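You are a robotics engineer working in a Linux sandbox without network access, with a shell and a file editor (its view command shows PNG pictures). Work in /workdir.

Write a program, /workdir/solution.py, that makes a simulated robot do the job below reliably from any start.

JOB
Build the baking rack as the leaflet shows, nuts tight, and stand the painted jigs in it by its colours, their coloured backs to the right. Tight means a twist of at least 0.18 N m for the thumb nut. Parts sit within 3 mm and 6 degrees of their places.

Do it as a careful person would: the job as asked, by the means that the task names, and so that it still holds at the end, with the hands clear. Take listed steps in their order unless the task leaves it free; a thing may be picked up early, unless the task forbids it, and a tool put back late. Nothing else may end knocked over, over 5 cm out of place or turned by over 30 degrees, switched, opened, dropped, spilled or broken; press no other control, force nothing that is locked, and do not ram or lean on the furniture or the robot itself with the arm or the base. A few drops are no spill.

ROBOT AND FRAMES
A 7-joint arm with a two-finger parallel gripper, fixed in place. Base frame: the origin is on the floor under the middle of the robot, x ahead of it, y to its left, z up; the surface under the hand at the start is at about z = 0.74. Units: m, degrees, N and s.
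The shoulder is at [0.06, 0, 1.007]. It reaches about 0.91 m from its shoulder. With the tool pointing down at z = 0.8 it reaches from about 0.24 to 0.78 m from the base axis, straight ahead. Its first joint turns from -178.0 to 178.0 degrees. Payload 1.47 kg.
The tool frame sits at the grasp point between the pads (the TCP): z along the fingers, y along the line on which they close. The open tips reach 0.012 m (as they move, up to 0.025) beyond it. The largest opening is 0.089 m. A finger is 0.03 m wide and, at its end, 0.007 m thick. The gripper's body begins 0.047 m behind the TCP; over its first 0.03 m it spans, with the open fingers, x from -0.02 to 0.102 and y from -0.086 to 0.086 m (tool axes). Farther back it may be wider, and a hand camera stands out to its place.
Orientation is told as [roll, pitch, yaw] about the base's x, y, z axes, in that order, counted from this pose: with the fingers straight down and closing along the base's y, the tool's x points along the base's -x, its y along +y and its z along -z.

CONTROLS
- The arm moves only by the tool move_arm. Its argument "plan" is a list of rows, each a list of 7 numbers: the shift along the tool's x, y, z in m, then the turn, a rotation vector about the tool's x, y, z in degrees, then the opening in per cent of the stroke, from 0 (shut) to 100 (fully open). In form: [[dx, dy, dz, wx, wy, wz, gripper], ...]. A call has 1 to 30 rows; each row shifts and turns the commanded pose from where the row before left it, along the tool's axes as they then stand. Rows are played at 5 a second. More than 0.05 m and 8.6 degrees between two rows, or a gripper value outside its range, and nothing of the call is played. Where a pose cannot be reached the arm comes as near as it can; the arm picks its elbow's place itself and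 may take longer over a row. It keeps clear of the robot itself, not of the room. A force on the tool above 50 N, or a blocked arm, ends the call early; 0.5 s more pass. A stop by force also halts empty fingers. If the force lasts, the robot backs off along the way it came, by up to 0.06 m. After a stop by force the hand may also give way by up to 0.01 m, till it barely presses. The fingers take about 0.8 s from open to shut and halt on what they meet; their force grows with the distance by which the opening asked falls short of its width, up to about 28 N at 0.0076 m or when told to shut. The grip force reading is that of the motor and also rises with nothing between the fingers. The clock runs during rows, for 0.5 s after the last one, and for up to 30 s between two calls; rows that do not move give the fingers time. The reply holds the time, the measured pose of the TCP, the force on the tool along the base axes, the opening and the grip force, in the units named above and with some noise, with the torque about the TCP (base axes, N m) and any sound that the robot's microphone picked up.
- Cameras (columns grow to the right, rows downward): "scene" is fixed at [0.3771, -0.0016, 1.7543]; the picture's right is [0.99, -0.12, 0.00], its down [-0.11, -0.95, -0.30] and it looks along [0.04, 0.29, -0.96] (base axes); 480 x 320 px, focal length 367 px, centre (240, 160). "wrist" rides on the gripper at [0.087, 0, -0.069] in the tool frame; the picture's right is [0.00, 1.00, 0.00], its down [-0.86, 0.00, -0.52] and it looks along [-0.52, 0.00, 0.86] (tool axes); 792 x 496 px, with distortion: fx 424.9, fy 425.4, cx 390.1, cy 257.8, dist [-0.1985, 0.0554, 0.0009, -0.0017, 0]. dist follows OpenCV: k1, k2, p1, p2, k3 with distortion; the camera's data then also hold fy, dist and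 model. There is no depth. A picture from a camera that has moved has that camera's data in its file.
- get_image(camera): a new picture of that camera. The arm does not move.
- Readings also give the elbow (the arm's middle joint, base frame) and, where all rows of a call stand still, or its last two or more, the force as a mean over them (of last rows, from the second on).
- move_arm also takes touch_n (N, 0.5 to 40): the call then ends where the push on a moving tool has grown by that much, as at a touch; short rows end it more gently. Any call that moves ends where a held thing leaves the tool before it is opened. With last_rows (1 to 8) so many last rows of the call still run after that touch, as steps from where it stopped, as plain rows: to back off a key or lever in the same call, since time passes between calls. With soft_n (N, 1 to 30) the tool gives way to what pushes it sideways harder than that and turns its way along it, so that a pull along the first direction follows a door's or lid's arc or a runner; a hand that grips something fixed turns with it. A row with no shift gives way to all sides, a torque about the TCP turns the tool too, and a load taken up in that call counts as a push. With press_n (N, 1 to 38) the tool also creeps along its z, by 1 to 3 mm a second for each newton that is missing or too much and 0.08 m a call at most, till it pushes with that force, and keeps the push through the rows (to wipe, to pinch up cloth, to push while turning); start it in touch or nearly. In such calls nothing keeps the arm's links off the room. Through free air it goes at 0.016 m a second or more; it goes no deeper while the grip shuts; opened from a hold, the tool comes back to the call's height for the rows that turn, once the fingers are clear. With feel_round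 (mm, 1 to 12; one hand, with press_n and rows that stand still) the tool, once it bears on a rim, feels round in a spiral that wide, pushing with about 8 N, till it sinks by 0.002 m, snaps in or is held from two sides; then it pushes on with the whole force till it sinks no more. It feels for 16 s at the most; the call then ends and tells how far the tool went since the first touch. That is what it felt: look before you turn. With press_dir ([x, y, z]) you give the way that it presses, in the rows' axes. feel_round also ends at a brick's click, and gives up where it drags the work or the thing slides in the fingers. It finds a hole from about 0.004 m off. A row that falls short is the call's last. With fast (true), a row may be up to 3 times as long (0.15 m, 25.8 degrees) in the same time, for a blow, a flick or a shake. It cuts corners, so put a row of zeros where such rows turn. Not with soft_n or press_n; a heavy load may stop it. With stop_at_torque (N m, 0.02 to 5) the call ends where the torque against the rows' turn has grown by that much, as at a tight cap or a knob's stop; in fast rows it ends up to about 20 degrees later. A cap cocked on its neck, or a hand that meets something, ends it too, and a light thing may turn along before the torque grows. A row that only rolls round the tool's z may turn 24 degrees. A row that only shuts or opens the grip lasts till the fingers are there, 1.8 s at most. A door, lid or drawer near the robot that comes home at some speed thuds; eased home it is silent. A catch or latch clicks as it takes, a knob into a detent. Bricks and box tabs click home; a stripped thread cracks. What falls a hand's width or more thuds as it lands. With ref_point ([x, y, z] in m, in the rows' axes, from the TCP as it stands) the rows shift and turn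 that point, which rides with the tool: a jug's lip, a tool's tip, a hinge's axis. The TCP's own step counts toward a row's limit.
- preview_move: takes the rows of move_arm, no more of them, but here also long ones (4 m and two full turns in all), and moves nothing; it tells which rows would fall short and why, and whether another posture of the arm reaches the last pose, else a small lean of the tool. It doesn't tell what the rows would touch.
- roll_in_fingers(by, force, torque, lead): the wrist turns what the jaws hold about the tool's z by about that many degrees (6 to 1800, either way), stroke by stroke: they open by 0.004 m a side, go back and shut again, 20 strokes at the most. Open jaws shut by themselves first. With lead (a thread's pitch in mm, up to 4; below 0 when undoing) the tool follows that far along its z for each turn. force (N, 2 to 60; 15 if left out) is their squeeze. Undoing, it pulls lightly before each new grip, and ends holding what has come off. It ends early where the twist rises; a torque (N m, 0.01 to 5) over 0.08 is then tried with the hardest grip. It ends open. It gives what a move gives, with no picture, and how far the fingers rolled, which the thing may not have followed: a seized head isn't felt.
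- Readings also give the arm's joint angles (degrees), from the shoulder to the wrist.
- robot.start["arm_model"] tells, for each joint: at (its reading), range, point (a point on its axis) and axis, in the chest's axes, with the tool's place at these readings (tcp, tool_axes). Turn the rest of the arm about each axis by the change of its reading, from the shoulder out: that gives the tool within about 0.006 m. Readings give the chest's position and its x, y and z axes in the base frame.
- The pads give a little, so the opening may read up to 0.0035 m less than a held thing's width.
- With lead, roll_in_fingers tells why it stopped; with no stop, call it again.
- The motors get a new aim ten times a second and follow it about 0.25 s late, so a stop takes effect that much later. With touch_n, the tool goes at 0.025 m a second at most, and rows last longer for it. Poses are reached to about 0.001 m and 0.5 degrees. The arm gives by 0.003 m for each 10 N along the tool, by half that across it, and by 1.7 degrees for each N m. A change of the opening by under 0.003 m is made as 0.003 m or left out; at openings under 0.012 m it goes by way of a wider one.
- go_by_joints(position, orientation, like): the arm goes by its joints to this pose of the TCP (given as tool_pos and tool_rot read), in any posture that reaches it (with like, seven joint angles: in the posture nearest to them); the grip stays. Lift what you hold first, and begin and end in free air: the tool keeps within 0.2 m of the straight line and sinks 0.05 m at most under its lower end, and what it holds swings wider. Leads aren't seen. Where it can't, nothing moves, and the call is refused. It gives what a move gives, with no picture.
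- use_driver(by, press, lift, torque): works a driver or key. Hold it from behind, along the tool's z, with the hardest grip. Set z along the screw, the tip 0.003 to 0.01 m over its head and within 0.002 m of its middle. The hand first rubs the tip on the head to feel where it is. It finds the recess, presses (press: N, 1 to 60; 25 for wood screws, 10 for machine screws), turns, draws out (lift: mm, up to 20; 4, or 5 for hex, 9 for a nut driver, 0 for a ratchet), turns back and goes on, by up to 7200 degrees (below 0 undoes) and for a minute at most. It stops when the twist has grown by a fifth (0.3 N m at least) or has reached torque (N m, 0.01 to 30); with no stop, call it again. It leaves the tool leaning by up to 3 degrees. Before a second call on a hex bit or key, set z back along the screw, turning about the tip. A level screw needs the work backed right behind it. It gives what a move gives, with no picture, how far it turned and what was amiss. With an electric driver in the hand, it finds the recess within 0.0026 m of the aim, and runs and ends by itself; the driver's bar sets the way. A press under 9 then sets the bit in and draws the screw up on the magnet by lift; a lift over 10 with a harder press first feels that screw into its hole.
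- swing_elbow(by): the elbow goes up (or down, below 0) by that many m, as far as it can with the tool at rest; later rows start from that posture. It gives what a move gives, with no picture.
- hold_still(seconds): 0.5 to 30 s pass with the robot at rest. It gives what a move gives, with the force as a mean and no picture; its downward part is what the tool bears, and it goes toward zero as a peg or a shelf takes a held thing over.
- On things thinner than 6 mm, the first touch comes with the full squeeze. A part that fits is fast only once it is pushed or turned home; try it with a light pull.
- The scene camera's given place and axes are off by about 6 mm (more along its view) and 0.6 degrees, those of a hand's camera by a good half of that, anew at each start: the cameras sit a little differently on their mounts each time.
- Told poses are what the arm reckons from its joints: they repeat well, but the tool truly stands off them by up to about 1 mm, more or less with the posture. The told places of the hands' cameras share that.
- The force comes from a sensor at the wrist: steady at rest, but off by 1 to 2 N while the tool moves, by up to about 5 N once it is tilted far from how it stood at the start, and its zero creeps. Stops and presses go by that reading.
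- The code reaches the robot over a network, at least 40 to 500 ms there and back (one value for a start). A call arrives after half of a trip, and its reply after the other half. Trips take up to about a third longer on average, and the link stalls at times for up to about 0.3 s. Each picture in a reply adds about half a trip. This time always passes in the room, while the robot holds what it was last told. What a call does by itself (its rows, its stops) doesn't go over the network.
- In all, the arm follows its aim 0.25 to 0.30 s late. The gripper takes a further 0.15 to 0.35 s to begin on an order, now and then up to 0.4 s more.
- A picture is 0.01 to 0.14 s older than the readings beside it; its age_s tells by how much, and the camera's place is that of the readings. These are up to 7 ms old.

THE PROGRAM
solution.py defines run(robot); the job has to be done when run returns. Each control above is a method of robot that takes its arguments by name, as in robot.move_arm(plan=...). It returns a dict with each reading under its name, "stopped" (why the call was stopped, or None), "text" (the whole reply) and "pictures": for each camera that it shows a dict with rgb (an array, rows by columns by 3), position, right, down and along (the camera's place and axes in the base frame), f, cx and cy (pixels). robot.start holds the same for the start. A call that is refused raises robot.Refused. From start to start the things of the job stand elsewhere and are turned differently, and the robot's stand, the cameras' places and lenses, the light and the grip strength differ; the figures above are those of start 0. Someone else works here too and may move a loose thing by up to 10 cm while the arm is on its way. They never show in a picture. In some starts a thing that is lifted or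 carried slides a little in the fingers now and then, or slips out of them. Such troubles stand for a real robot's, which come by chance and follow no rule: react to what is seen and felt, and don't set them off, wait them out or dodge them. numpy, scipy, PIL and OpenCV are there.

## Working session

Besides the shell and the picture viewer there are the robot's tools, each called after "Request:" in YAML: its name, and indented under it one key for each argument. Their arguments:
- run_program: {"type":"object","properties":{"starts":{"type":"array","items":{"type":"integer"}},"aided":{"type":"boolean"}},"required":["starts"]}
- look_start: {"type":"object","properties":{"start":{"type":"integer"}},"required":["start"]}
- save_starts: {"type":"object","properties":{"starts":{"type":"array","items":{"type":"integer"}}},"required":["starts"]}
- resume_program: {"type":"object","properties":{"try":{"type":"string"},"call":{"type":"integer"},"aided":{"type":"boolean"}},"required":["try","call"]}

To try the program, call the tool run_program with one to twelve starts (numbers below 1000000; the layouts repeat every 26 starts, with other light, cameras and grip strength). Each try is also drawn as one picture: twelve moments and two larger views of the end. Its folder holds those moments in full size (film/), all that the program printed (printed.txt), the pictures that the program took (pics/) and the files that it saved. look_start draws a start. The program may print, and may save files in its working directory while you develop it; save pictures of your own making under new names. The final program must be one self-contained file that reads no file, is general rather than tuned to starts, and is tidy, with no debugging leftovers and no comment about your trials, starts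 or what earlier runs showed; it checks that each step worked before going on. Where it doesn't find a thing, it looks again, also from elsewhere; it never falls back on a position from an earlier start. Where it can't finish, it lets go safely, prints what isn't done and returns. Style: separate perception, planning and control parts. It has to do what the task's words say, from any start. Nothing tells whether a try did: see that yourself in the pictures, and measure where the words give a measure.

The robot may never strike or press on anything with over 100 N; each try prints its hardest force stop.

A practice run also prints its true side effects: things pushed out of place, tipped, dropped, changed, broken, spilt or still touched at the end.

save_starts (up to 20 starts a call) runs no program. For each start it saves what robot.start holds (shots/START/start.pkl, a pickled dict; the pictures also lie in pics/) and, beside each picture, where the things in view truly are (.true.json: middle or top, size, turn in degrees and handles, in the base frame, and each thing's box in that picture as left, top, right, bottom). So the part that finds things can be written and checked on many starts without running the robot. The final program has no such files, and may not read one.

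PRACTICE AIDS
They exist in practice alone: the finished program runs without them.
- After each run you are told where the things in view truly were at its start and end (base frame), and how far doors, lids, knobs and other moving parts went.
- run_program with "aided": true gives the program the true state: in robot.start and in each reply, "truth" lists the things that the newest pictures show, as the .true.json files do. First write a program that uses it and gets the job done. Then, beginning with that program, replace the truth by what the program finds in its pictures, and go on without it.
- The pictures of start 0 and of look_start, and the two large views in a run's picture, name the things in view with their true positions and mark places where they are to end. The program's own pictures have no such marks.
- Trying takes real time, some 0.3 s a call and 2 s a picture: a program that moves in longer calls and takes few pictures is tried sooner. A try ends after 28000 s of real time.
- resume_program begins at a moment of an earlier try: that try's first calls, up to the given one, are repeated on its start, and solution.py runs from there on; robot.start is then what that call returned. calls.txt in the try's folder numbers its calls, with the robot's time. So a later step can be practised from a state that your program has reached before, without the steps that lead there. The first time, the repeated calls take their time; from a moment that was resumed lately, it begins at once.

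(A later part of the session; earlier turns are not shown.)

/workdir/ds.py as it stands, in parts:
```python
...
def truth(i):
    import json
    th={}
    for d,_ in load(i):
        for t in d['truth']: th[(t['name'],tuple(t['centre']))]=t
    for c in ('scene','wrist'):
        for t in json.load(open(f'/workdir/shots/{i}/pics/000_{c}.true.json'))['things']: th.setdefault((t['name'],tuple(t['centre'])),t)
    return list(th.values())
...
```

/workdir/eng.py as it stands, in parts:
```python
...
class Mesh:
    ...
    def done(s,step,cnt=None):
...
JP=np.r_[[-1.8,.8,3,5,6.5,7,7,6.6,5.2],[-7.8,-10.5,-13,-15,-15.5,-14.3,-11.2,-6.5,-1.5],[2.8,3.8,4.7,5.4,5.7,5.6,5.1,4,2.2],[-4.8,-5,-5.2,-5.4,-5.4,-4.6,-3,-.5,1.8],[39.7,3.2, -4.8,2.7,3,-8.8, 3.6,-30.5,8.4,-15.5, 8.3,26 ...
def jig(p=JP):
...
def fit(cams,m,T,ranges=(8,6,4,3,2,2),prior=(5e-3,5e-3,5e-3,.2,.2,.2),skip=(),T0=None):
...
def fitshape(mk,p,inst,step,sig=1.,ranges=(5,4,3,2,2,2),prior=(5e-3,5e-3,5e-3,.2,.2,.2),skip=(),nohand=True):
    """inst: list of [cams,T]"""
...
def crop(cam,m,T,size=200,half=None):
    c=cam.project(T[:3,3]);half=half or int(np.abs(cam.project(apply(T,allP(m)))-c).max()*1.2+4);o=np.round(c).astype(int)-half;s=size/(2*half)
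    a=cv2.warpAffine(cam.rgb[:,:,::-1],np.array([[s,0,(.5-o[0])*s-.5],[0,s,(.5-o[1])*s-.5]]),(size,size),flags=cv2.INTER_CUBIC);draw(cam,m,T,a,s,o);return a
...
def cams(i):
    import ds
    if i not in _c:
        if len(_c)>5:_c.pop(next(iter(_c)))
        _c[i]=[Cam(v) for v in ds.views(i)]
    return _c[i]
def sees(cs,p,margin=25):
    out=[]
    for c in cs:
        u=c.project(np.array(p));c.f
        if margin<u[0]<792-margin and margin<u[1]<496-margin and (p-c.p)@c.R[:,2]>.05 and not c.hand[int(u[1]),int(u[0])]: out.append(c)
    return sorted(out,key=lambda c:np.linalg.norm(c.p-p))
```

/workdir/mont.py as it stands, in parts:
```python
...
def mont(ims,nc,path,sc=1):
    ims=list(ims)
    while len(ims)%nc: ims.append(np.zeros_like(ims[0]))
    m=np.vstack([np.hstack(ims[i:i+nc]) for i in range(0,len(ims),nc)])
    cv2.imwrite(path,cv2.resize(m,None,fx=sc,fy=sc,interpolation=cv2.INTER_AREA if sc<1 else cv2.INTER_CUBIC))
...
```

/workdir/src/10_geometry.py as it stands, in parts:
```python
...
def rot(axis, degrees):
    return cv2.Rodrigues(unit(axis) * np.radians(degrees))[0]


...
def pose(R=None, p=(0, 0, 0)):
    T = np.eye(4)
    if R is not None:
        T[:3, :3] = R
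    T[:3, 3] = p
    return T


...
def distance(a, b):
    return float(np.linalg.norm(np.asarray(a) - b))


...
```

```bash
cd /workdir; cat eng.py; cat ds.py; cat shape1.py
```

```text
import numpy as np,cv2,pickle,glob
from scipy.spatial.transform import Rotation
exec(open('/workdir/src/10_geometry.py').read())
(REST,TABLE,BOARD,LEAFLET,PLATE,HOLDER,BAR,FLANK,HOLE,STUD,BRASS,BRASS_END,KNURL,NUT_TOP,BELLY,EYE,WIRE,BLUE,BRONZE,PINK,GREEN,FINGER)=range(22)
BACK=BLUE
def circle(r,z,n=24,c=(0,0)):
    a=np.arange(n)*2*np.pi/n;return np.c_[c[0]+r*np.cos(a),c[1]+r*np.sin(a),np.full(n,z)]
def rect(hx,hy,z,c=(0,0)):
    return np.array([[c[0]+sx*hx,c[1]+sy*hy,z] for sx,sy in((1,-1),(1,1),(-1,1),(-1,-1))],float)
class Mesh:
    def __init__(s): s.F=[];s.L=[];s.E=[];s.wires=[]
    def loft(s,rings,labels,host=None):
        """rings run from bottom to top, anticlockwise"""
        r=np.array(rings,float)*MM;n,m=r.shape[:2]
        lab=np.broadcast_to(np.array(labels).reshape(n-1,-1),(n-1,m))
        q=np.stack([r[:-1],np.roll(r[:-1],-1,1),np.roll(r[1:],-1,1),r[1:]],2)
        nor=unit(np.cross(q[:,:,2]-q[:,:,0],q[:,:,3]-q[:,:,1]));cen=q.mean(2)
        s.F+=list(q.reshape(-1,4,3));s.L+=list(lab.ravel())
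        for i in range(n-1):
            for j in range(m):
                s.E.append((r[i,j],r[i+1,j],nor[i,j],nor[i,j-1],lab[i,j],lab[i,j-1],cen[i,j],cen[i,j-1]))
                if i: s.E.append((r[i,j],r[i,(j+1)%m],nor[i,j],nor[i-1,j],lab[i,j],lab[i-1,j],cen[i,j],cen[i-1,j]))
                elif host is not None: s.E.append((r[i,j],r[i,(j+1)%m],nor[i,j],nor[i,j],lab[i,j],host,cen[i,j],cen[i,j]))
        return s
    def box(s,hx,hy,z0,z1,side,top,c=(0,0)):
        return s.loft([rect(0,0,z0,c),rect(hx,hy,z0,c),rect(hx,hy,z1,c),rect(0,0,z1,c)],[side,side,top])
    def lathe(s,prof,labels,c=(0,0),n=24,host=None):
        return s.loft([circle(r,z,n,c) for r,z in prof],labels,host)
    def slot(s,c,z,host,hx=12,hy=3):
        return s.loft([rect(hx,hy,z+.03,c),rect(0,0,z+.03,c)],[HOLE],host)
    def done(s,step,cnt=None):
        E=[np.array(x) for x in zip(*s.E)];ln=np.linalg.norm(E[1]-E[0],axis=1)
        s.cnt=np.where(ln>1e-6,np.ceil(ln/(step*MM)),0).astype(int) if cnt is None else cnt
        i=np.repeat(np.arange(len(ln)),s.cnt);f=np.concatenate([(np.arange(k)+.5)/k for k in s.cnt if k])
        s.P=E[0][i]+(E[1]-E[0])[i]*f[:,None];s.T=unit(E[1]-E[0])[i];s.N=np.stack([E[2][i],E[3][i]],1);s.lab=np.stack([E[4][i],E[5][i]],1)
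        d=np.stack([E[6][i],E[7][i]],1)-s.P[:,None];s.D=unit(d-s.T[:,None]*(d*s.T[:,None]).sum(2,keepdims=True))
        if s.wires:
            W=[np.array(w)*MM for w in s.wires];s.WP=np.vstack([(w[1:]+w[:-1])/2 for w in W]);s.WT=unit(np.vstack([w[1:]-w[:-1] for w in W]))
        else: s.WP=s.WT=np.zeros((0,3))
        return s
    def contour(s,eye):
        v=unit(eye-s.P);dt=(s.N*v[:,None]).sum(2);fr=dt>0
        sil=fr[:,0]!=fr[:,1];bnd=fr.all(1)&(s.lab[:,0]!=s.lab[:,1])&(dt.min(1)>0.12)
        i=np.where(sil|bnd)[0];k=np.where(fr[i,0],0,1)
        return i,s.lab[i,k],np.where(sil[i],-1,s.lab[i,1-k]),s.D[i,k]
def stand(p=(125,62.5,6,106,35,-37,78,52,3)):
    m=Mesh().box(p[0],p[1],0,p[2],FLANK,PLATE)
    for x in(-p[3],p[3]):
        for y,h in((p[4],p[6]),(p[5],p[7])): m.lathe([(p[8],p[2]),(p[8],h-1),(p[8]-1,h),(0,h)],[STUD]*3,(x,y),12)
    return m
def bar(p=(118,9,28,92.5,18,106,3.75,36,12,3)):
    m=Mesh().box(p[0],p[1],p[4],p[2],FLANK,BAR);m.loft([rect(0,0,0),rect(p[3],p[1],0),rect(p[3],p[1],p[4])],[FLANK]*2)
    for x in(-p[5],p[5]): m.lathe([(p[6],p[2]+.03),(0,p[2]+.03)],[HOLE],(x,0),16,BAR)
    for k in range(-2,3): m.slot((k*p[7],0),p[2],BAR,p[8],p[9])
    return m
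def holder(p=(43,109,30,22,46,12,3)):
    m=Mesh().box(p[0],p[1],0,p[2],FLANK,HOLDER)
    for x in(-p[3],p[3]):
        for k in range(-2,3): m.slot((x,k*p[4]),p[2],HOLDER,p[5],p[6])
    return m
def spacer(p=(7.5,24,4)):
    r,h,b=p;h/=2
    return Mesh().lathe([(0,-h),(b,-h),(r,-h),(r,h),(b,h),(0,h)],[HOLE,BRASS_END,BRASS,BRASS_END,HOLE])
def nut(p=(13,12.2,3.6,-2.5,6.5,.8,7.5)):
    R,r,b,zh,rc,ch,h=p
    return Mesh().lathe([(0,-h),(b,-h),(rc,-h),(rc,zh),(r,zh),(R,zh+ch),(R,h-ch),(r,h),(b,h),(0,h)],[HOLE,KNURL,KNURL,KNURL,KNURL,KNURL,KNURL,NUT_TOP,HOLE])
def board(p=(53.5,114,12)): return Mesh().box(p[0],p[1],0,p[2],BOARD,BOARD)
def leaflet(p=(210,300)):
    m=Mesh();T=rot(X,60);r=[rect(p[0],p[1]/2,0,(0,p[1]/2+6)),rect(0,0,0,(0,p[1]/2+6))]
    return m.loft([x@T.T for x in r],[LEAFLET],-1)
JZ=np.array([0.5,5,10,16,22,27,31,35,38.3])
JP=np.r_[[-1.8,.8,3,5,6.5,7,7,6.6,5.2],[-7.8,-10.5,-13,-15,-15.5,-14.3,-11.2,-6.5,-1.5],[2.8,3.8,4.7,5.4,5.7,5.6,5.1,4,2.2],[-4.8,-5,-5.2,-5.4,-5.4,-4.6,-3,-.5,1.8],[39.7,3.2, -4.8,2.7,3,-8.8, 3.6,-30.5,8.4,-15.5, 8.3,26.3,2.1, 1.2,29.3,3.5,5.8]]
def jig(p=JP):
    back,belly,th,cb=p[:36].reshape(4,9);zn,xn,nx,r0,r1,ze,hx,hz,hr,hp,ex,ez,er,yx,yz,yr,yy=p[36:]
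    n=20;rings=[];a0=np.arange(n)*2*np.pi/n-np.pi/2
    def ring(c,a,t,z,b=np.pi/2):
        an=np.r_[np.linspace(-b,b,n//2+1)[:-1],np.linspace(b,2*np.pi-b,n//2+1)[:-1]];return np.c_[c+a*np.cos(an),t*np.sin(an),np.full(n,z)]
    for r,z in((0,ze),(r1-.8,ze),(r1,ze+1.5),(r0,ze+6),(r0,0)): rings.append(ring(nx,r,r,z))
    for z,bk,bl,t,c in zip(JZ,back,belly,th,cb):
        mid,a=(bk+bl)/2,(bk-bl)/2;rings.append(ring(mid,a,t,z,np.arccos(np.clip((c-mid)/a,-.9,.9))))
    rings.append(ring(xn,0,0,zn))
    lab=np.full((len(rings)-1,n),BACK);lab[5:,n//2:]=BELLY
    m=Mesh().loft(rings,lab)
    for sg in(1,-1):
        R=rot(X,-90*sg);m.loft([circle(r,yy,12)@R.T+[yx,0,yz] for r in(yr,0)],[EYE],BACK)
    a=np.radians(np.linspace(180,360,10))
    m.wires.append(np.vstack([np.linspace([nx,0,ze],[hx-hr,0,hz],8)[:-1],np.c_[hx+hr*np.cos(a),0*a,hz+hr*np.sin(a)],np.linspace([hx+hr,0,hz],[hx+hr,0,hp],6)[1:]]))
    a=np.radians(np.linspace(-110,110,6));m.wires.append(np.c_[ex+er*np.cos(a),0*a,ez+er*np.sin(a)])
    return m
class Cam:
    def __init__(s,im):
        s.im=im;s.rgb=im['rgb'];s.R=np.array([im['right'],im['down'],im['along']]).T;s.p=np.array(im['position']);s._f=None
        if 'reading' in im:
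            d=im['reading'];s.tool=pose(Rotation.from_euler('xyz',d['tool_rot'],degrees=True).as_matrix()@TOOL_DOWN,d['tool_pos']);s.width=d['width']
    def project(s,P):
        Xc=(P-s.p)@s.R;z=np.maximum(Xc[...,2],1e-3);x,y=Xc[...,0]/z,Xc[...,1]/z;k1,k2,p1,p2,_=s.im['dist'];r=x*x+y*y;q=1+k1*r+k2*r*r
        return np.stack([(x*q+2*p1*x*y+p2*(r+2*x*x))*s.im['f']+s.im['cx']-.5,(y*q+p1*(r+2*y*y)+2*p2*x*y)*s.im['fy']+s.im['cy']-.5],-1)
    @property
    def f(s):
        if s._f is None:
            a=np.log(cv2.GaussianBlur(s.rgb.astype('f4'),(0,0),.6)+25);l=a.mean(2,keepdims=True);s._f=l+(a-l)*2.5
            d=(cv2.GaussianBlur(s.rgb,(0,0),1.5).max(2)<52).astype('u1');d[:300]=0;d=cv2.morphologyEx(d,cv2.MORPH_OPEN,np.ones((13,13)))
            n,lb=cv2.connectedComponents(d);s.dark=np.isin(lb,[k for k in set(lb[-1]) if k]);s.hand=cv2.dilate(s.dark.astype('u1'),np.ones((9,9)))>0
        return s._f
def edges(cam,m,T,rng,skip=(),nohand=True):
    eye=apply(inverse(T),cam.p);i,li,lo,D=m.contour(eye);k=~np.isin(li,skip)|((lo>=0)&~np.isin(lo,skip));i=i[k]
    P=apply(T,np.vstack([m.P[i],m.WP]));Tn=np.vstack([m.T[i],m.WT])@T[:3,:3].T;idx=np.r_[i,len(m.P)+np.arange(len(m.WP))]
    uv=cam.project(P);t=unit(cam.project(P+Tn*1e-4)-uv);n=np.c_[-t[:,1],t[:,0]];f=cam.f
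    ok=(uv[:,0]>5)&(uv[:,0]<786)&(uv[:,1]>5)&(uv[:,1]<490)&((P-cam.p)@cam.R[:,2]>.03)
    if nohand: ok[ok]=~cam.hand[uv[ok,1].astype(int),uv[ok,0].astype(int)]
    if ok.sum()<5: return None
    idx,uv,n,t=idx[ok],uv[ok],n[ok],t[ok];s=np.arange(-rng-2,rng+2.01,.5);pr=0
    for o in(-1,0,1):
        q=(uv[:,None]+n[:,None]*s[:,None]+t[:,None]*o).astype('f4');pr=pr+cv2.remap(f,q[...,0],q[...,1],cv2.INTER_LINEAR,borderMode=cv2.BORDER_REPLICATE)/3
    g=np.linalg.norm(pr[:,5:-3]-pr[:,3:-5],axis=2);l=pr.mean(2);w=idx>=len(m.P)
    g[w]=np.maximum(0,np.minimum(l[w,:-8],l[w,8:])-l[w,4:-4])*1.5
    s=s[4:-4];gs=np.minimum(g,.25+.2*g)*np.exp(-.5*(s/(rng*.8))**2);pk=np.zeros_like(g,bool);pk[:,1:-1]=(g[:,1:-1]>=g[:,2:])&(g[:,1:-1]>g[:,:-2])
    j=np.clip((gs*pk).argmax(1),1,len(s)-2);a=np.arange(len(j));y0,y1,y2=g[a,j-1],g[a,j],g[a,j+1]
    off=s[j]+.5*np.clip(.5*(y0-y2)/np.minimum(y0-2*y1+y2,-1e-6),-.5,.5)
    return idx,uv+n*off[:,None],n,np.clip((y1-.03)/.1,0,1)*pk[a,j],off
def allP(m): return np.vstack([m.P,m.WP])
def fit(cams,m,T,ranges=(8,6,4,3,2,2),prior=(5e-3,5e-3,5e-3,.2,.2,.2),skip=(),T0=None):
    T0=T if T0 is None else T0;PP=allP(m);sc=0
    for rng in ranges:
        H=np.zeros((6,6));g=np.zeros(6);good=tot=0
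        for c in cams:
            e=edges(c,m,T,rng,skip)
            if e is None: continue
            idx,tg,n,w,off=e;P=apply(T,PP[idx]);uv=c.project(P)
            G=np.stack([((c.project(P+d*1e-4)-uv)*n).sum(1)*1e4 for d in np.eye(3)],1);J=np.c_[G,np.cross(P-T[:3,3],G)]
            good+=(w*(abs(off)<1)).sum();tot+=len(w);w=w/(1+(off/(rng/3))**2)**2*.1
            H+=J.T@(J*w[:,None]);g+=J.T@(w*off)
        pw=1/np.array(prior)**2;d0=np.r_[T[:3,3]-T0[:3,3],rotvec(T[:3,:3]@T0[:3,:3].T)]
        d=np.linalg.solve(H+np.diag(pw),g-pw*d0);T=pose(cv2.Rodrigues(d[3:])[0]@T[:3,:3],T[:3,3]+d[:3]);sc=good/max(tot,1)
    return T,sc
def fitshape(mk,p,inst,step,sig=1.,ranges=(5,4,3,2,2,2),prior=(5e-3,5e-3,5e-3,.2,.2,.2),skip=(),nohand=True):
    """inst: list of [cams,T]"""
    p=np.array(p,float);p0=p.copy();k=len(p);I0=[T for _,T in inst]
    for rng in ranges:
        m=mk(p).done(step);PP=allP(m);dP=np.stack([(allP(mk(p+.01*e).done(step,m.cnt))-PP)/.01 for e in np.eye(k)],2)
        N=k+6*len(inst);H=np.zeros((N,N));g=np.zeros(N);res=[]
        for a,(cams,T) in enumerate(inst):
            ix=np.r_[np.arange(k),k+6*a+np.arange(6)]
            for c in cams:
                e=edges(c,m,T,rng,skip,nohand)
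                if e is None: continue
                idx,tg,n,w,off=e;P=apply(T,PP[idx]);uv=c.project(P);res+=list(off[w>.5])
                G=np.stack([((c.project(P+d*1e-4)-uv)*n).sum(1)*1e4 for d in np.eye(3)],1)
                J=np.c_[np.einsum('ni,nik->nk',G@T[:3,:3],dP[idx]),G,np.cross(P-T[:3,3],G)];w=w/(1+(off/(rng/3))**2)**2*.1
                H[np.ix_(ix,ix)]+=J.T@(J*w[:,None]);g[ix]+=J.T@(w*off)
        pw=np.r_[np.ones(k)/np.array(sig)**2,np.tile(1/np.array(prior)**2,len(inst))]
        d0=np.concatenate([p-p0]+[np.r_[T[:3,3]-T0[:3,3],rotvec(T[:3,:3]@T0[:3,:3].T)] for (_,T),T0 in zip(inst,I0)])
        d=np.linalg.solve(H+np.diag(pw),g-pw*d0);p+=d[:k]
        for a,x in enumerate(inst):
            e=d[k+6*a:k+6*a+6];T=x[1];x[1]=pose(cv2.Rodrigues(e[3:])[0]@T[:3,:3],T[:3,3]+e[:3])
    print('median |res|',np.median(np.abs(res)).round(2),'p',p.round(2).tolist());return p
def draw(cam,m,T,img,s=1,o=(0,0),col=(0,255,0)):
    i=m.contour(apply(inverse(T),cam.p))[0]
    for q in cam.project(apply(T,np.vstack([m.P[i],m.WP]))):
        q=(q+.5-o)*s-.5
        if abs(q).max()<5000: cv2.circle(img,(int(q[0]*8),int(q[1]*8)),6,col,-1,cv2.LINE_AA,3)
def crop(cam,m,T,size=200,half=None):
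    c=cam.project(T[:3,3]);half=half or int(np.abs(cam.project(apply(T,allP(m)))-c).max()*1.2+4);o=np.round(c).astype(int)-half;s=size/(2*half)
    a=cv2.warpAffine(cam.rgb[:,:,::-1],np.array([[s,0,(.5-o[0])*s-.5],[0,s,(.5-o[1])*s-.5]]),(size,size),flags=cv2.INTER_CUBIC);draw(cam,m,T,a,s,o);return a
_c={}
def cams(i):
    import ds
    if i not in _c:
        if len(_c)>5:_c.pop(next(iter(_c)))
        _c[i]=[Cam(v) for v in ds.views(i)]
    return _c[i]
def sees(cs,p,margin=25):
    out=[]
    for c in cs:
        u=c.project(np.array(p));c.f
        if margin<u[0]<792-margin and margin<u[1]<496-margin and (p-c.p)@c.R[:,2]>.05 and not c.hand[int(u[1]),int(u[0])]: out.append(c)
    return sorted(out,key=lambda c:np.linalg.norm(c.p-p))
import pickle,glob,numpy as np,cv2
from base import *
def load(i):
    return pickle.load(open(glob.glob(f'/workdir/runs/00[678]_start{i}/log.pkl')[0],'rb'))
def truth(i):
    import json
    th={}
    for d,_ in load(i):
        for t in d['truth']: th[(t['name'],tuple(t['centre']))]=t
    for c in ('scene','wrist'):
        for t in json.load(open(f'/workdir/shots/{i}/pics/000_{c}.true.json'))['things']: th.setdefault((t['name'],tuple(t['centre'])),t)
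    return list(th.values())
def proj(im,P):
    Rm=np.array([im['right'],im['down'],im['along']]);X=(np.atleast_2d(P)-im['position'])@Rm.T
    x,y=X[:,0]/X[:,2],X[:,1]/X[:,2];k1,k2,p1,p2,k3=im['dist'];r=x*x+y*y;s=1+k1*r+k2*r*r
    return np.c_[(x*s+2*p1*x*y+p2*(r+2*x*x))*im['f']+im['cx'],(y*s+p1*(r+2*y*y)+2*p2*x*y)*im['fy']+im['cy']],X[:,2]
import os
BA=pickle.load(open('/workdir/ba.pkl','rb')) if os.path.exists('/workdir/ba.pkl') else {}
def views(i):
    L=load(i);he,R,p,X=BA[i];out=[]
    for k,(d,im) in enumerate(L):
        im=dict(im);im['position']=p[k];im['right'],im['down'],im['along']=R[k].T;im['reading']=d;out.append(im)
    return out
def ortho(im,o,ex,ey,x0,x1,y0,y1,s=5,grid=10):
    xs=np.arange(x0,x1,1/s);ys=np.arange(y1,y0,-1/s);X,Y=np.meshgrid(xs,ys)
    P=o+(X.reshape(-1,1)*ex+Y.reshape(-1,1)*ey)*1e-3;uv,_=proj(im,P);uv=uv.reshape(*X.shape,2).astype('f4')
    a=cv2.remap(np.ascontiguousarray(im['rgb'][:,:,::-1]),uv[...,0],uv[...,1],cv2.INTER_CUBIC)
    if grid:
        for x in range(int(np.ceil(x0/grid))*grid,int(x1),grid):
            for y in range(int(np.ceil(y0/grid))*grid,int(y1)+1,grid):
                cv2.circle(a,(int((x-x0)*s),int((y1-y)*s)),1,(0,0,255) if x and y else (0,255,0),-1)
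    return a
from eng import *
import ds
S=[100,4,18,21]
def inst(name,z=None,f=lambda t:True):
    return [[cams(i),flat_pose(*t['centre'][:2],z or t['centre'][2],t['yaw'])] for i in S for t in ds.truth(i%100) if t['name']==name and f(t)]
pr=(5e-3,5e-3,2e-4,.002,.002,.1)
I=inst('baking stand',.74);print('stand');fitshape(stand,(125,62.5,6,106,35,-37,78,52,3),I,4,prior=pr,skip=(FLANK,),ranges=(8,6,5,4,3,2,2,2))
print([(T[:3,3]*1e3).round(1).tolist() for _,T in I])
I=inst('slotted bar',.74);print('bar');fitshape(bar,(118,9,28,92.5,18,106,3.75,36,12,3),I,3,prior=pr,skip=(FLANK,))
for n,h in(('short spacer',24),('long spacer',50)):
    I=inst(n);print(n);fitshape(spacer,(7.5,h,4),I,2,prior=pr)
I=inst('thumb nut');print('nut');fitshape(nut,(13,12.2,3.6,-2.5,6.5,.8,7.5),I,2,prior=(5e-3,5e-3,5e-4,.002,.002,.1))
I=[]
for i in S:
    st=[t for t in ds.truth(i%100) if t['name']=='baking stand'][0];js=[t for t in ds.truth(i%100) if t['name'].startswith('green') and t['tilt']==7]
    R=rot(Z,js[0]['yaw']);j=min(js,key=lambda t:(R.T@t['centre'])[1]);I.append([cams(i),pose(R,np.r_[j['centre'][:2],.74]+R@[.009-.022,0,0])])
print('holder');fitshape(holder,(43,109,30,22,46,12,3),I,4,prior=pr,skip=(FLANK,),sig=2,ranges=(8,6,5,4,3,2,2,2))
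print([(T[:3,3]*1e3).round(1).tolist() for _,T in I])
```

```bash
cd /workdir; cat base.py; cat src/10_geometry.py; cat ba.py; cat mont.py
```

```text
import numpy as np, cv2, time, pickle
from scipy.spatial.transform import Rotation as Rot
R0=np.diag([-1.,1.,-1.])
def rpy2R(r): return Rot.from_euler('xyz',r,degrees=True).as_matrix()@R0
def R2rpy(R): return Rot.from_matrix(R@R0).as_euler('xyz',degrees=True)
def rz(a): return Rot.from_euler('z',a,degrees=True).as_matrix()
def ry(a): return Rot.from_euler('y',a,degrees=True).as_matrix()
def rx(a): return Rot.from_euler('x',a,degrees=True).as_matrix()
class Arm:
    def __init__(s,robot):
        s.r=robot; s.grip=100; s.take(robot.start)
    def take(s,d):
        s.d=d; s.p=np.array(d['tool_pos']); s.R=rpy2R(d['tool_rot']); return d
    def rows(s,p0,R0_,p,R,step=0.049,ang=8.5):
        rv=Rot.from_matrix(R0_.T@R).as_rotvec()
        n=max(1,int(np.ceil(max(np.linalg.norm(p-p0)/step,np.degrees(np.linalg.norm(rv))/ang))))
        out=[];Rc=R0_
        for i in range(n):
            out.append([*(Rc.T@(p-p0)/n),*np.degrees(rv/n),s.grip]); Rc=Rc@Rot.from_rotvec(rv/n).as_matrix()
        return [[float(x) for x in r] for r in out]
    def go(s,p,R=None,step=0.049,**k):
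        R=s.R if R is None else R
        rows=s.rows(s.p,s.R,np.array(p,float),R,step)
        for i in range(0,len(rows),30):
            t=time.time(); d=s.take(s.r.move_arm(plan=rows[i:i+30],**k))
        return d
CAM_T=np.array([0.087,0,-0.069])
def look_pose(target,dist,yaw,elev):
    """tool pose so the camera looks at target from dist, heading yaw, looking down by elev"""
    R=rz(yaw)@ry(elev-59)@R0
    along=R@np.array([-0.515,0,0.857])
    return np.array(target)-along*dist-R@CAM_T,R
class Kin:
    def __init__(s,start):
        m=start['arm_model']; s.at=np.array(m['at']); s.rng=np.array(m['range'])
        o=np.array(start['chest position'])
        s.pt=np.array(m['point'])+o; s.ax=np.array(m['axis']); s.ax/=np.linalg.norm(s.ax,axis=1)[:,None]
        s.tcp=np.array(m['tcp'])+o; s.R=np.array(m['tool_axes']).T
    def fk(s,q):
        R=np.eye(3);t=np.zeros(3);P=[];A=[]
        for i in range(7):
            P.append(R@s.pt[i]+t);A.append(R@s.ax[i])
            Ri=cv2.Rodrigues(s.ax[i]*np.radians(q[i]-s.at[i]))[0]
            t=t+R@(s.pt[i]-Ri@s.pt[i]);R=R@Ri
        return R@s.tcp+t,R@s.R,np.array(P),np.array(A)
    def ik(s,p,R,q0,qref=None,it=80):
        q=np.array(q0,float)
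        for k in range(it):
            pp,RR,P,A=s.fk(q)
            e=np.r_[p-pp,0.3*cv2.Rodrigues(R@RR.T)[0].ravel()]
            J=np.vstack([np.cross(A,pp-P).T,0.3*A.T])
            Ji=J.T@np.linalg.inv(J@J.T+1e-4*np.eye(6))
            dq=Ji@e
            if qref is not None and k<it-15: dq+=(np.eye(7)-Ji@J)@np.radians(qref-q)*np.array([0,0,1,0,.3,0,0])*0.3 if False else (np.eye(7)-Ji@J)@(np.radians(qref-q)*np.array([0,0,1,0,.3,0,0])*0.3)
            dq*=min(1,0.3/max(1e-9,np.abs(dq).max()))
            q=np.clip(q+np.degrees(dq),s.rng[:,0]+2,s.rng[:,1]-2)
        return q,np.linalg.norm(e)
def best_ik(k,p,R,qnow):
    best=None
    az=np.degrees(np.arctan2(p[1],p[0]-0.06)); yaw=R2rpy(R)[2]
    for j3 in (0,-25,25,-50,50):
        for j7 in (-120,0,120):
            q,e=k.ik(p,R,[az-j3*0.5,20,j3,100,0,60,j7],np.array([0,0,j3,0,0,0,0.]))
            if e>5e-4: continue
            m=np.minimum(q-k.rng[:,0],k.rng[:,1]-q)
            c=abs(q[2])*0.02+abs(q[4])*0.01+np.sum(np.maximum(0,20-m)**2)*0.01+np.abs(q-qnow).sum()*0.002
            if best is None or c<best[0]: best=(c,q)
    return None if best is None else best[1]
# ======================================================================================
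# Geometry
# ======================================================================================

MM = 1e-3
X, Y, Z = np.eye(3)
TOOL_DOWN = np.diag([-1.0, 1.0, -1.0])      # the tool's axes at roll = pitch = yaw = 0


def unit(v):
    v = np.asarray(v, float)
    return v / np.maximum(np.linalg.norm(v, axis=-1, keepdims=True), 1e-12)


def rot(axis, degrees):
    return cv2.Rodrigues(unit(axis) * np.radians(degrees))[0]


def rotvec(R):
    return Rotation.from_matrix(R).as_rotvec()


def pose(R=None, p=(0, 0, 0)):
    T = np.eye(4)
    if R is not None:
        T[:3, :3] = R
    T[:3, 3] = p
    return T


def flat_pose(x, y, z, yaw):
    return pose(rot(Z, yaw), (x, y, z))


def inverse(T):
    return pose(T[:3, :3].T, -T[:3, :3].T @ T[:3, 3])


def apply(T, points):
    return np.asarray(points) @ T[:3, :3].T + T[:3, 3]


def shifted(T, offset):
    return pose(T[:3, :3], T[:3, 3] + offset)


def twist(step):
    """The small motion (shift, rotation vector) as a pose."""
    return pose(cv2.Rodrigues(np.array(step[3:6], float))[0], step[:3])


def axes_from(z, x):
    """The rotation whose z axis is z and whose x axis is as near to x as can be."""
    z = unit(z)
    y = unit(np.cross(z, x))
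    return np.column_stack([np.cross(y, z), y, z])


def angle_between(a, b):
    return np.degrees(np.arccos(np.clip(unit(a) @ unit(b), -1, 1)))


def heading(v):
    return np.degrees(np.arctan2(v[1], v[0]))


def direction(degrees):
    return np.array([np.cos(np.radians(degrees)), np.sin(np.radians(degrees)), 0.0])


def distance(a, b):
    return float(np.linalg.norm(np.asarray(a) - b))


def turn_between(A, B):
    return np.degrees(np.linalg.norm(rotvec(A[:3, :3].T @ B[:3, :3])))


def blend(A, B, share):
    turn = Rotation.from_rotvec(share * rotvec(A[:3, :3].T @ B[:3, :3])).as_matrix()
    return pose(A[:3, :3] @ turn, A[:3, 3] + share * (B[:3, 3] - A[:3, 3]))
from ds import *
from scipy.sparse import lil_matrix,csr_matrix
import scipy.sparse as sp, scipy.sparse.linalg as spl,sys
def undist(im,uv):
    K=np.array([[im['f'],0,im['cx']],[0,im['fy'],im['cy']],[0,0,1]])
    return cv2.undistortPointsIter(uv.reshape(-1,1,2).astype('f8'),K,np.array(im['dist']),None,None,(3,30,1e-9)).reshape(-1,2)
def camR(im):
    R=np.array([im['right'],im['down'],im['along']]).T;u,s,v=np.linalg.svd(R);return u@v
def skew(v):
    v=np.atleast_2d(v);S=np.zeros((len(v),3,3));S[:,0,1]=-v[:,2];S[:,0,2]=v[:,1];S[:,1,0]=v[:,2];S[:,1,2]=-v[:,0];S[:,2,0]=-v[:,1];S[:,2,1]=v[:,0];return S
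def run(i,L=None,sig=(0.0005,0.0008),verbose=True):
    L=L or load(i);ims=[im for d,im in L];n=len(ims)
    sift=cv2.SIFT_create(2500,contrastThreshold=0.015);F=[]
    for im in ims:
        g=cv2.cvtColor(im['rgb'],cv2.COLOR_RGB2GRAY);m=np.full(g.shape,255,'u1');m[320:,50:270]=0;m[320:,520:750]=0
        k,de=sift.detectAndCompute(g,m);uv=np.array([p.pt for p in k])-0.25
        F.append((undist(im,uv),de))
    Rs=[camR(im) for im in ims];ps=[np.array(im['position']) for im in ims]
    obs=[];X=[]
    bf=cv2.BFMatcher()
    for a in range(n):
        for b in range(a):
            if np.linalg.norm(ps[a]-ps[b])>0.35: continue
            M=[(m.queryIdx,m.trainIdx) for m,m2 in bf.knnMatch(F[a][1],F[b][1],k=2) if m.distance<0.7*m2.distance]
            if not M: continue
            M=np.array(M);xa=F[a][0][M[:,0]];xb=F[b][0][M[:,1]]
            da=np.c_[xa,np.ones(len(M))]@Rs[a].T;db=np.c_[xb,np.ones(len(M))]@Rs[b].T
            c=np.cross(da,db);c2=(c*c).sum(1);w=ps[b]-ps[a]
            ta=(np.cross(w,db)*c).sum(1)/c2;tb=(np.cross(w,da)*c).sum(1)/c2
            Pa=ps[a]+da*ta[:,None];Pb=ps[b]+db*tb[:,None];P=(Pa+Pb)/2
            ok=(np.linalg.norm(Pa-Pb,axis=1)<0.015)&(ta>0.1)&(tb>0.1)&(P[:,2]>0.7)&(P[:,2]<1.0)&(c2>0.01)
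            for j in np.where(ok)[0][:150]: obs+=[(a,len(X),*xa[j]),(b,len(X),*xb[j])];X.append(P[j])
    obs=np.array(obs);X=np.array(X);ci=obs[:,0].astype(int);pi=obs[:,1].astype(int);m=len(obs)
    he=np.zeros(6);dv=np.zeros((n,6));nc=6+6*n
    for it in range(25):
        Rh=Rot.from_rotvec(he[3:]).as_matrix()
        R=np.array([Rs[k]@Rot.from_rotvec(dv[k,3:]).as_matrix()@Rh for k in range(n)]);p=np.array([ps[k]+Rs[k]@(dv[k,:3]+he[:3]) for k in range(n)])
        Y=np.einsum('mji,mj->mi',R[ci],X[pi]-p[ci]);r=(Y[:,:2]/Y[:,2:]-obs[:,2:])*425
        Jp=np.zeros((m,2,3));Jp[:,0,0]=Jp[:,1,1]=1/Y[:,2];Jp[:,:,2]=-Y[:,:2]/Y[:,2:]**2;Jp*=425
        e=np.linalg.norm(r,axis=1);s=max(0.3,5*0.7**it);w=1/(1+(e/s)**2)/max(s,0.3)
        Jc=np.concatenate([-Jp,Jp@skew(Y)],2)*w[:,None,None];Jx=Jp@R[ci].transpose(0,2,1)*w[:,None,None]
        rows=np.arange(2*m).reshape(m,2,1)
        def blk(V,c0):
            cols=c0[:,None,None]+np.arange(V.shape[2]);return sp.csr_matrix((V.ravel(),(np.broadcast_to(rows,V.shape).ravel(),np.broadcast_to(cols,V.shape).ravel())),shape=(2*m,nc+3*len(X)))
        J=blk(Jc,np.zeros(m,int))+blk(Jc,6+6*ci)+blk(Jx,nc+3*pi)
        pr=np.r_[[1/0.01]*3,[1/0.02]*3,([1/sig[0]]*3+[1/sig[1]]*3)*n]**2
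        H=(J.T@J).tocsr();g=J.T@(r*w[:,None]).ravel();g[:nc]+=pr*np.r_[he,dv.ravel()]
        Hxx=np.zeros((len(X),3,3));np.add.at(Hxx,pi,Jx.transpose(0,2,1)@Jx);Hi=sp.bsr_matrix((np.linalg.inv(Hxx+np.eye(3)*1e2),np.arange(len(X)),np.arange(len(X)+1)))
        B=H[:nc,nc:];S=H[:nc,:nc].toarray()+np.diag(pr)-(B@Hi@B.T).toarray()
        dc=-np.linalg.solve(S,g[:nc]-B@(Hi@g[nc:]));dx=-Hi@(g[nc:]+B.T@dc)
        he+=dc[:6];dv+=dc[6:].reshape(n,6);X+=dx.reshape(-1,3)
    if verbose: print(i,len(X),'inl',(e<0.5).mean().round(2),'he',(he[:3]*1e3).round(2),np.degrees(he[3:]).round(2),'sd',(np.sqrt(np.diag(np.linalg.inv(S)))[:3]*1e3).round(2),'dv',(dv[:,:3].std(0)*1e3).round(2),np.degrees(dv[:,3:].std(0)).round(3),flush=True)
    return he,R,p,X[(e.reshape(-1,2).max(1)<0.4)]
if __name__=='__main__':
    out={i:run(i) for i in range(26)};pickle.dump(out,open('ba.pkl','wb'))
import pickle,cv2,numpy as np,sys
def mont(ims,nc,path,sc=1):
    ims=list(ims)
    while len(ims)%nc: ims.append(np.zeros_like(ims[0]))
    m=np.vstack([np.hstack(ims[i:i+nc]) for i in range(0,len(ims),nc)])
    cv2.imwrite(path,cv2.resize(m,None,fx=sc,fy=sc,interpolation=cv2.INTER_AREA if sc<1 else cv2.INTER_CUBIC))
if __name__=='__main__':
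    L=pickle.load(open(sys.argv[1],'rb'))
    idx=eval(sys.argv[2])
    mont([L[i][1]['rgb'][:,:,::-1] for i in idx],2,'v/a.png',float(sys.argv[3]) if len(sys.argv)>3 else 1)
```

```bash
cd /workdir; python mont.py runs/007_start9/log.pkl "[0,1,2,3,4,5,6,7]" 1; ls runs; cat shots/9/pics/000_scene.true.json | head -c 3000
```

```text
003_start0
004_start0
005_start3
006_start0
006_start1
006_start100
006_start2
006_start3
007_start10
007_start11
007_start12
007_start13
007_start14
007_start15
007_start4
007_start5
007_start6
007_start7
007_start8
007_start9
008_start16
008_start17
008_start18
008_start19
008_start20
008_start21
008_start22
008_start23
008_start24
008_start25
009_start19
{"time_s": 0.0, "things": [{"name": "baking stand", "centre": [0.661, 0.216, 0.779], "size": [0.25, 0.125, 0.078], "yaw": -45.0, "tilt": 0, "foot_top_z": [0.74, 0.818], "box": [193, 89, 292, 159]}, {"name": "slotted bar", "centre": [0.535, 0.072, 0.754], "size": [0.236, 0.018, 0.028], "yaw": 143.0, "tilt": 0, "foot_top_z": [0.74, 0.768], "box": [229, 163, 312, 209]}, {"name": "short spacer", "centre": [0.852, -0.02, 0.747], "size": [0.015, 0.015, 0.024], "yaw": -137.0, "tilt": 90, "foot_top_z": [0.737, 0.757], "box": [343, 96, 353, 103]}, {"name": "short spacer", "centre": [0.909, 0.001, 0.752], "size": [0.015, 0.015, 0.024], "yaw": -33.0, "tilt": 0, "foot_top_z": [0.74, 0.764], "box": [346, 75, 353, 83]}, {"name": "slotted bar", "centre": [0.576, 0.137, 0.754], "size": [0.236, 0.018, 0.028], "yaw": -43.0, "tilt": 0, "foot_top_z": [0.74, 0.768], "box": [212, 143, 297, 180]}, {"name": "long spacer", "centre": [0.926, 0.082, 0.765], "size": [0.015, 0.015, 0.05], "yaw": 45.0, "tilt": 0, "foot_top_z": [0.74, 0.79], "box": [322, 53, 331, 66]}, {"name": "long spacer", "centre": [0.835, 0.17, 0.765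], "size": [0.015, 0.015, 0.05], "yaw": -10.0, "tilt": 0, "foot_top_z": [0.74, 0.79], "box": [281, 68, 288, 80]}, {"name": "blue bait fish jig", "centre": [0.514, 0.345, 0.784], "size": [0.031, 0.012, 0.079], "yaw": -45.0, "tilt": 8, "foot_top_z": [0.743, 0.826], "box": [165, 141, 181, 149]}, {"name": "bronze bait fish jig", "centre": [0.381, 0.322, 0.745], "size": [0.031, 0.012, 0.079], "yaw": 148.0, "tilt": 90, "foot_top_z": [0.735, 0.755], "box": [151, 185, 167, 212]}, {"name": "pink bait fish jig", "centre": [0.591, 0.367, 0.745], "size": [0.031, 0.012, 0.079], "yaw": 1.0, "tilt": 90, "foot_top_z": [0.735, 0.755], "box": [170, 113, 195, 131]}, {"name": "bronze bait fish jig", "centre": [0.449, 0.343, 0.784], "size": [0.031, 0.012, 0.079], "yaw": -45.0, "tilt": 7, "foot_top_z": [0.743, 0.826], "box": [153, 165, 163, 171]}, {"name": "blue bait fish jig", "centre": [0.335, 0.163, 0.743], "size": [0.031, 0.012, 0.079], "yaw": -177.0, "tilt": 85, "foot_top_z": [0.73, 0.757], "box": [191, 231, 219, 250]}, {"name": "bronze bait fish jig", "centre": [0.514, 0.408, 0.784], "size": [0.031, 0.012, 0.079], "yaw": -45.0, "tilt": 7, "foot_top_z": [0.743, 0.826], "box": [144, 131, 154, 139]}, {"name": "green bait fish jig", "centre": [0.524, 0.317, 0.771], "size": [0.031, 0.012, 0.079], "yaw": -178.0, "tilt": 80, "foot_top_z": [0.749, 0.794], "box": [172, 142, 198, 157]}, {"name": "pink bait fish jig", "centre": [0.368, 0.243, 0.745], "size": [0.031, 0.012, 0.079], "yaw": 46.0, "tilt": 90, "foot_top_z": [0.735, 0.755], "box": [169, 208, 198, 220]}, {"name": "green bait fish jig", "centre": [0.482, 0.375, 0.784], "size": [0.031, 0.012, 0.079], "yaw": -45.0, "tilt": 7, "foot_top_z": [0.743, 0.826], "box": [149, 148, 165, 155]}]}
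```

View /workdir/v/a.png

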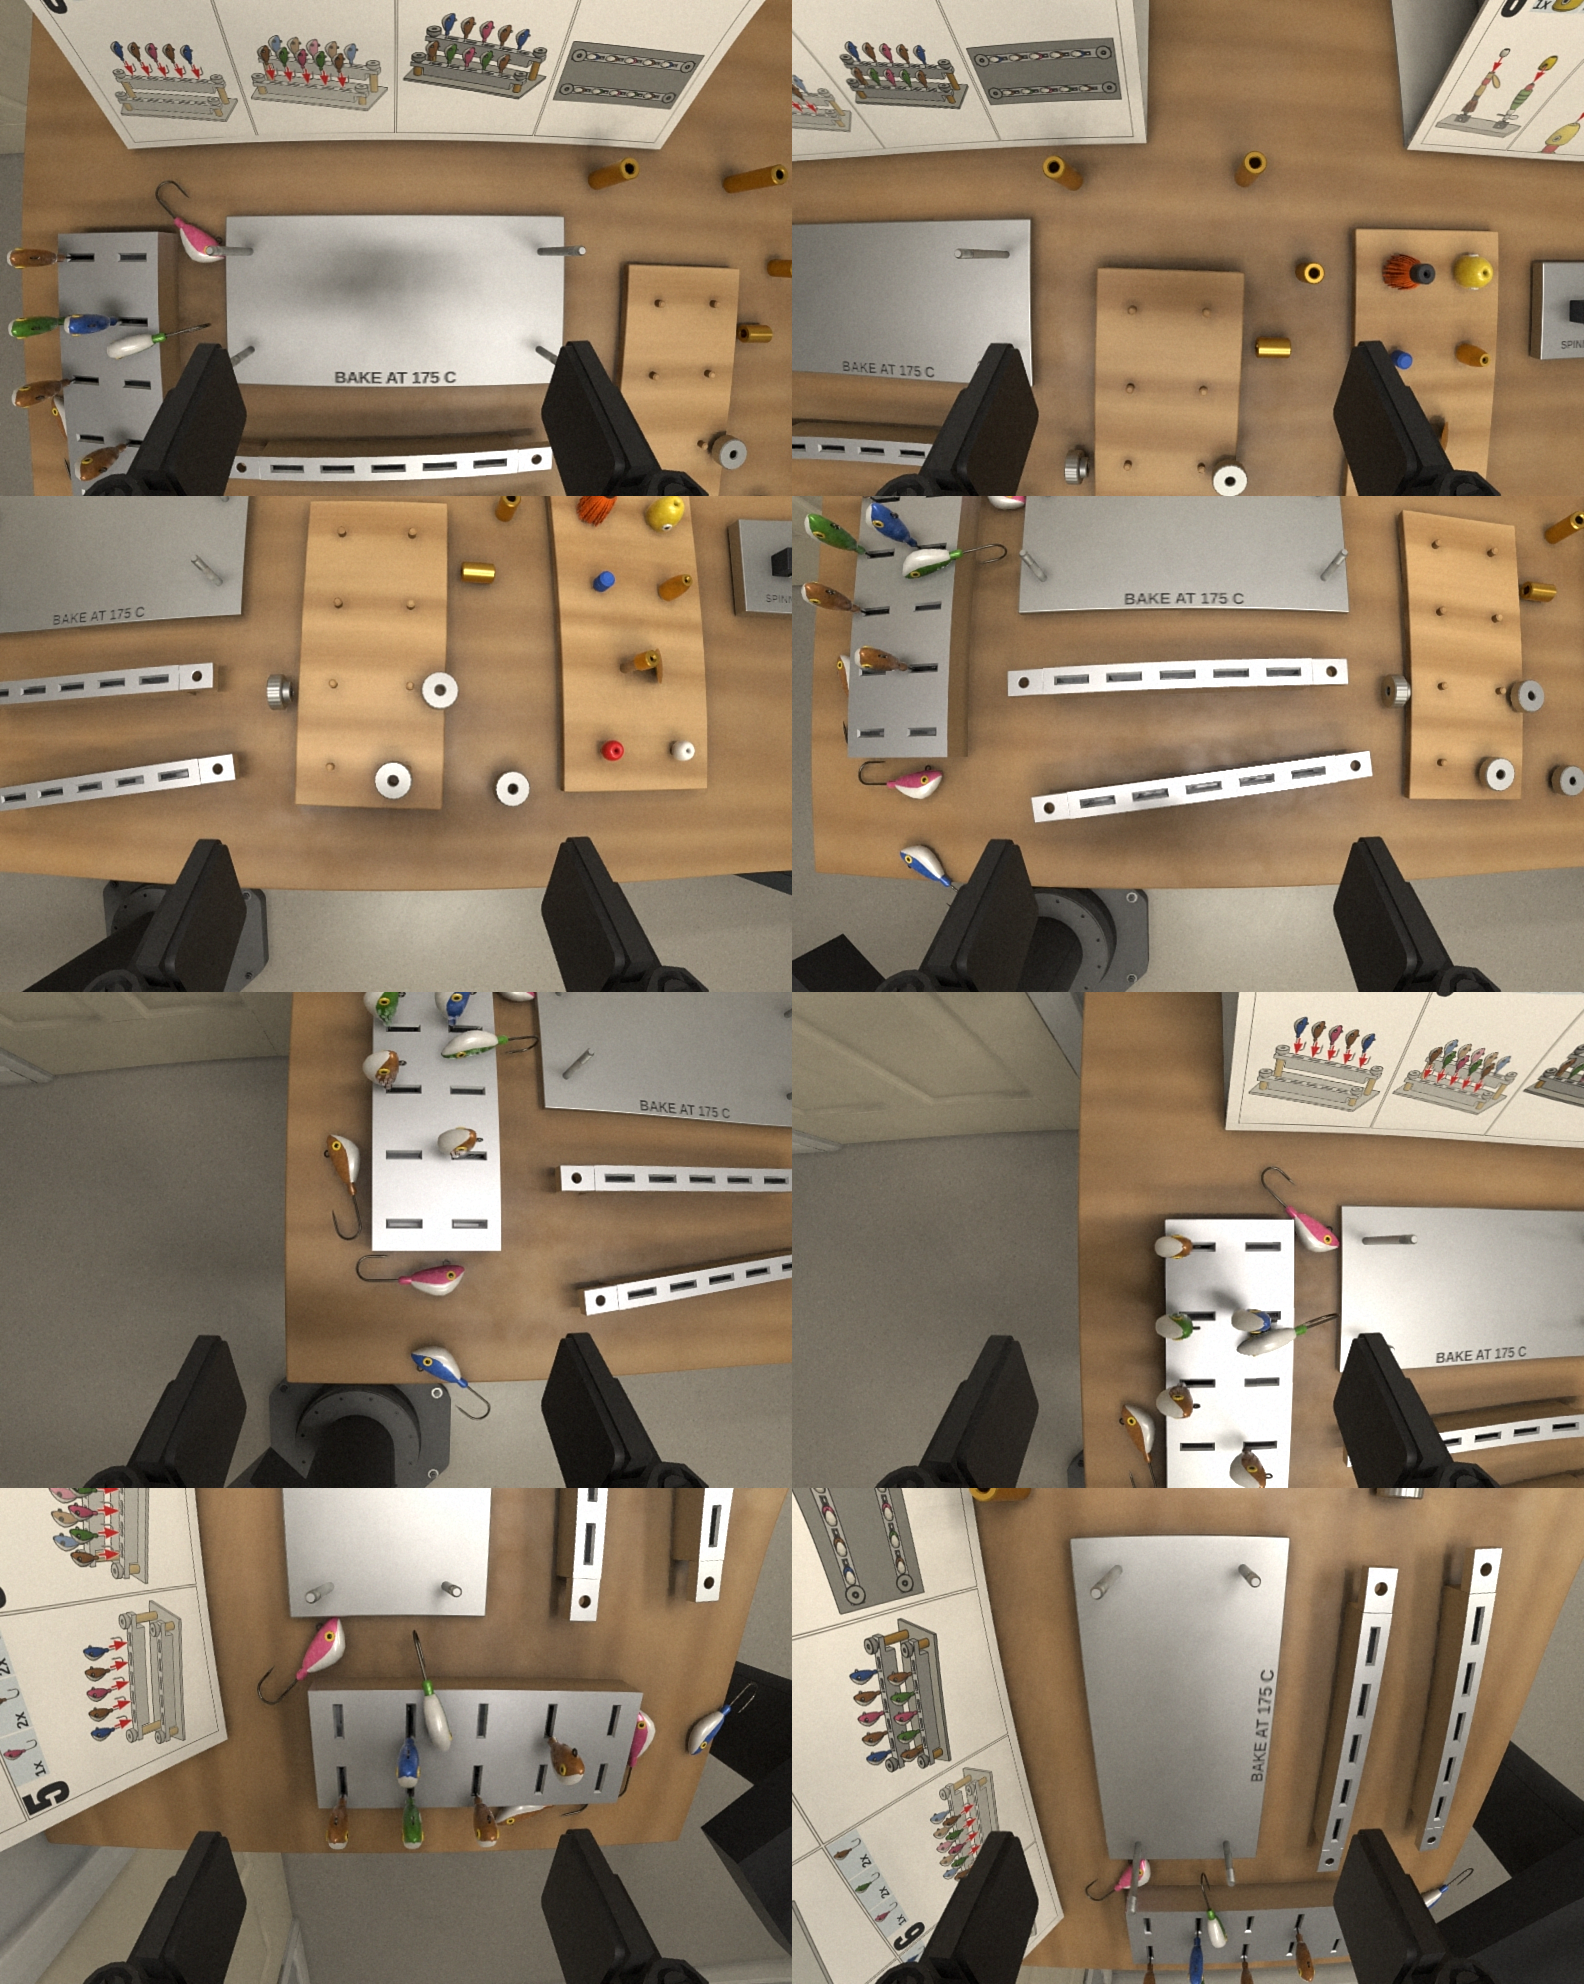

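View /workdir/start0/pics/000_scene.png

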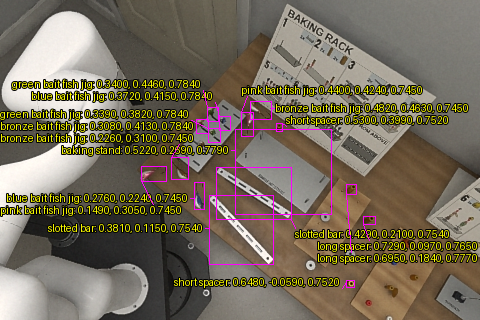

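```bash
cd /workdir; sed -i "s/+s.im\['cx'\]-.5/+s.im['cx']/; s/+s.im\['cy'\]-.5/+s.im['cy']/" eng.py; grep -n "s.im\['cx'\]" eng.py | head -2; time python shape1.py
```

```text
97:        return np.stack([(x*q+2*p1*x*y+p2*(r+2*x*x))*s.im['f']+s.im['cx'],(y*q+p1*(r+2*y*y)+2*p2*x*y)*s.im['fy']+s.im['cy']],-1)
stand
median |res| 0.25 p [124.63, 62.17, 7.44, 105.97, 36.09, -35.92, 78.03, 52.48, 2.83]
[[521.8, 268.4, 740.1], [597.2, 258.3, 740.0], [520.0, -115.1, 740.1], [484.9, 321.6, 739.9]]
bar
median |res| 0.27 p [117.84, 9.34, 28.27, 92.5, 18.0, 105.92, 3.42, 35.99, 11.9, 2.79]
short spacer
median |res| 0.38 p [7.07, 23.0, 3.16]
long spacer
median |res| 0.32 p [7.03, 48.95, 3.03]
nut
median |res| 0.34 p [12.19, 12.43, 2.81, -2.04, 6.97, 0.84, 7.36]
holder
median |res| 0.27 p [43.29, 110.27, 30.47, 21.98, 46.02, 11.94, 2.82]
[[328.6, 391.7, 740.1], [398.8, 321.4, 740.1], [460.1, 94.8, 740.2], [293.9, 427.5, 739.7]]
real	0m10.741s
user	0m10.072s
sys	0m0.952s
```

```bash
cd /workdir; cat > jigfit.py <<'E'
from eng import *
import ds,mont,sys
def cands(t):
    out=[]
    yaw,tilt=t['yaw'],t['tilt']
    if tilt<12: return [rot(Z,yaw)@rot(Y,-tilt)]
    if tilt>=89: return [rot(Z,yaw)@rot(X,s*90) for s in(1,-1)]
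    for el in range(-80,81,10):
        c=np.cos(np.radians(tilt))/np.cos(np.radians(el))
        if abs(c)>1: continue
        for s in(1,-1): out.append(rot(Z,yaw)@rot(Y,el)@rot(X,s*np.degrees(np.arccos(c))))
    return out
def seed(i,t,m):
    cs=sees(cams(i),np.array(t['centre']))[:6];best=None
    for R in cands(t):
        T,sc=fit(cs,m,pose(R,t['centre']),ranges=(4,3,2),prior=(1e-3,1e-3,1e-3,.05,.05,.05))
        if best is None or sc>best[1]: best=(T,sc)
    return best
if __name__=='__main__':
    m=jig().done(1.5);I=[];ims=[]
    for i in(100,4,18,21,5):
        for t in ds.truth(i%100):
            if 'jig' in t['name'] and t['tilt'] in(7,90):
                T,sc=seed(i,t,m);cs=sees(cams(i),T[:3,3]);I.append([[c for c in cs if distance(c.p,T[:3,3])<.3][:6],T])
    I=[x for x in I if len(x[0])>=2];print(len(I))
    p=fitshape(jig,JP,I,1.5,sig=.5,prior=(5e-4,5e-4,5e-4,.03,.03,.03),ranges=(4,4,3,3,2,2,2,2))
    pickle.dump(p,open('jp.pkl','wb'));m=jig(p).done(1.5)
    L=sorted([(distance(c.p,T[:3,3]),k,j) for k,(cs,T) in enumerate(I) for j,c in enumerate(cs)])[:20]
    mont.mont([crop(I[k][0][j],m,I[k][1],300) for _,k,j in L],5,'v/a.png')
E
time python jigfit.py
```

```text
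39
median |res| 0.55 p [-1.21, 1.65, 3.47, 5.02, 6.26, 7.26, 7.11, 7.02, 5.24, -7.65, -10.39, -12.78, -14.76, -15.41, -14.31, -11.54, -6.79, -1.44, 2.92, 4.19, 5.23, 5.82, 6.39, 6.25, 5.7, 4.62, 2.54, -4.59, -4.93, -5.44, -5.83, -5.98, -5.21, -3.7, -1.02, 2.28, 39.92, 3.31, -4.32, 2.79, 2.74, -8.21, 3.66, -30.22, 8.34, -15.5, 8.14, 26.39, 1.8, 1.16, 29.28, 3.1, 5.94]
real	0m13.765s
user	0m13.262s
sys	0m0.918s
```

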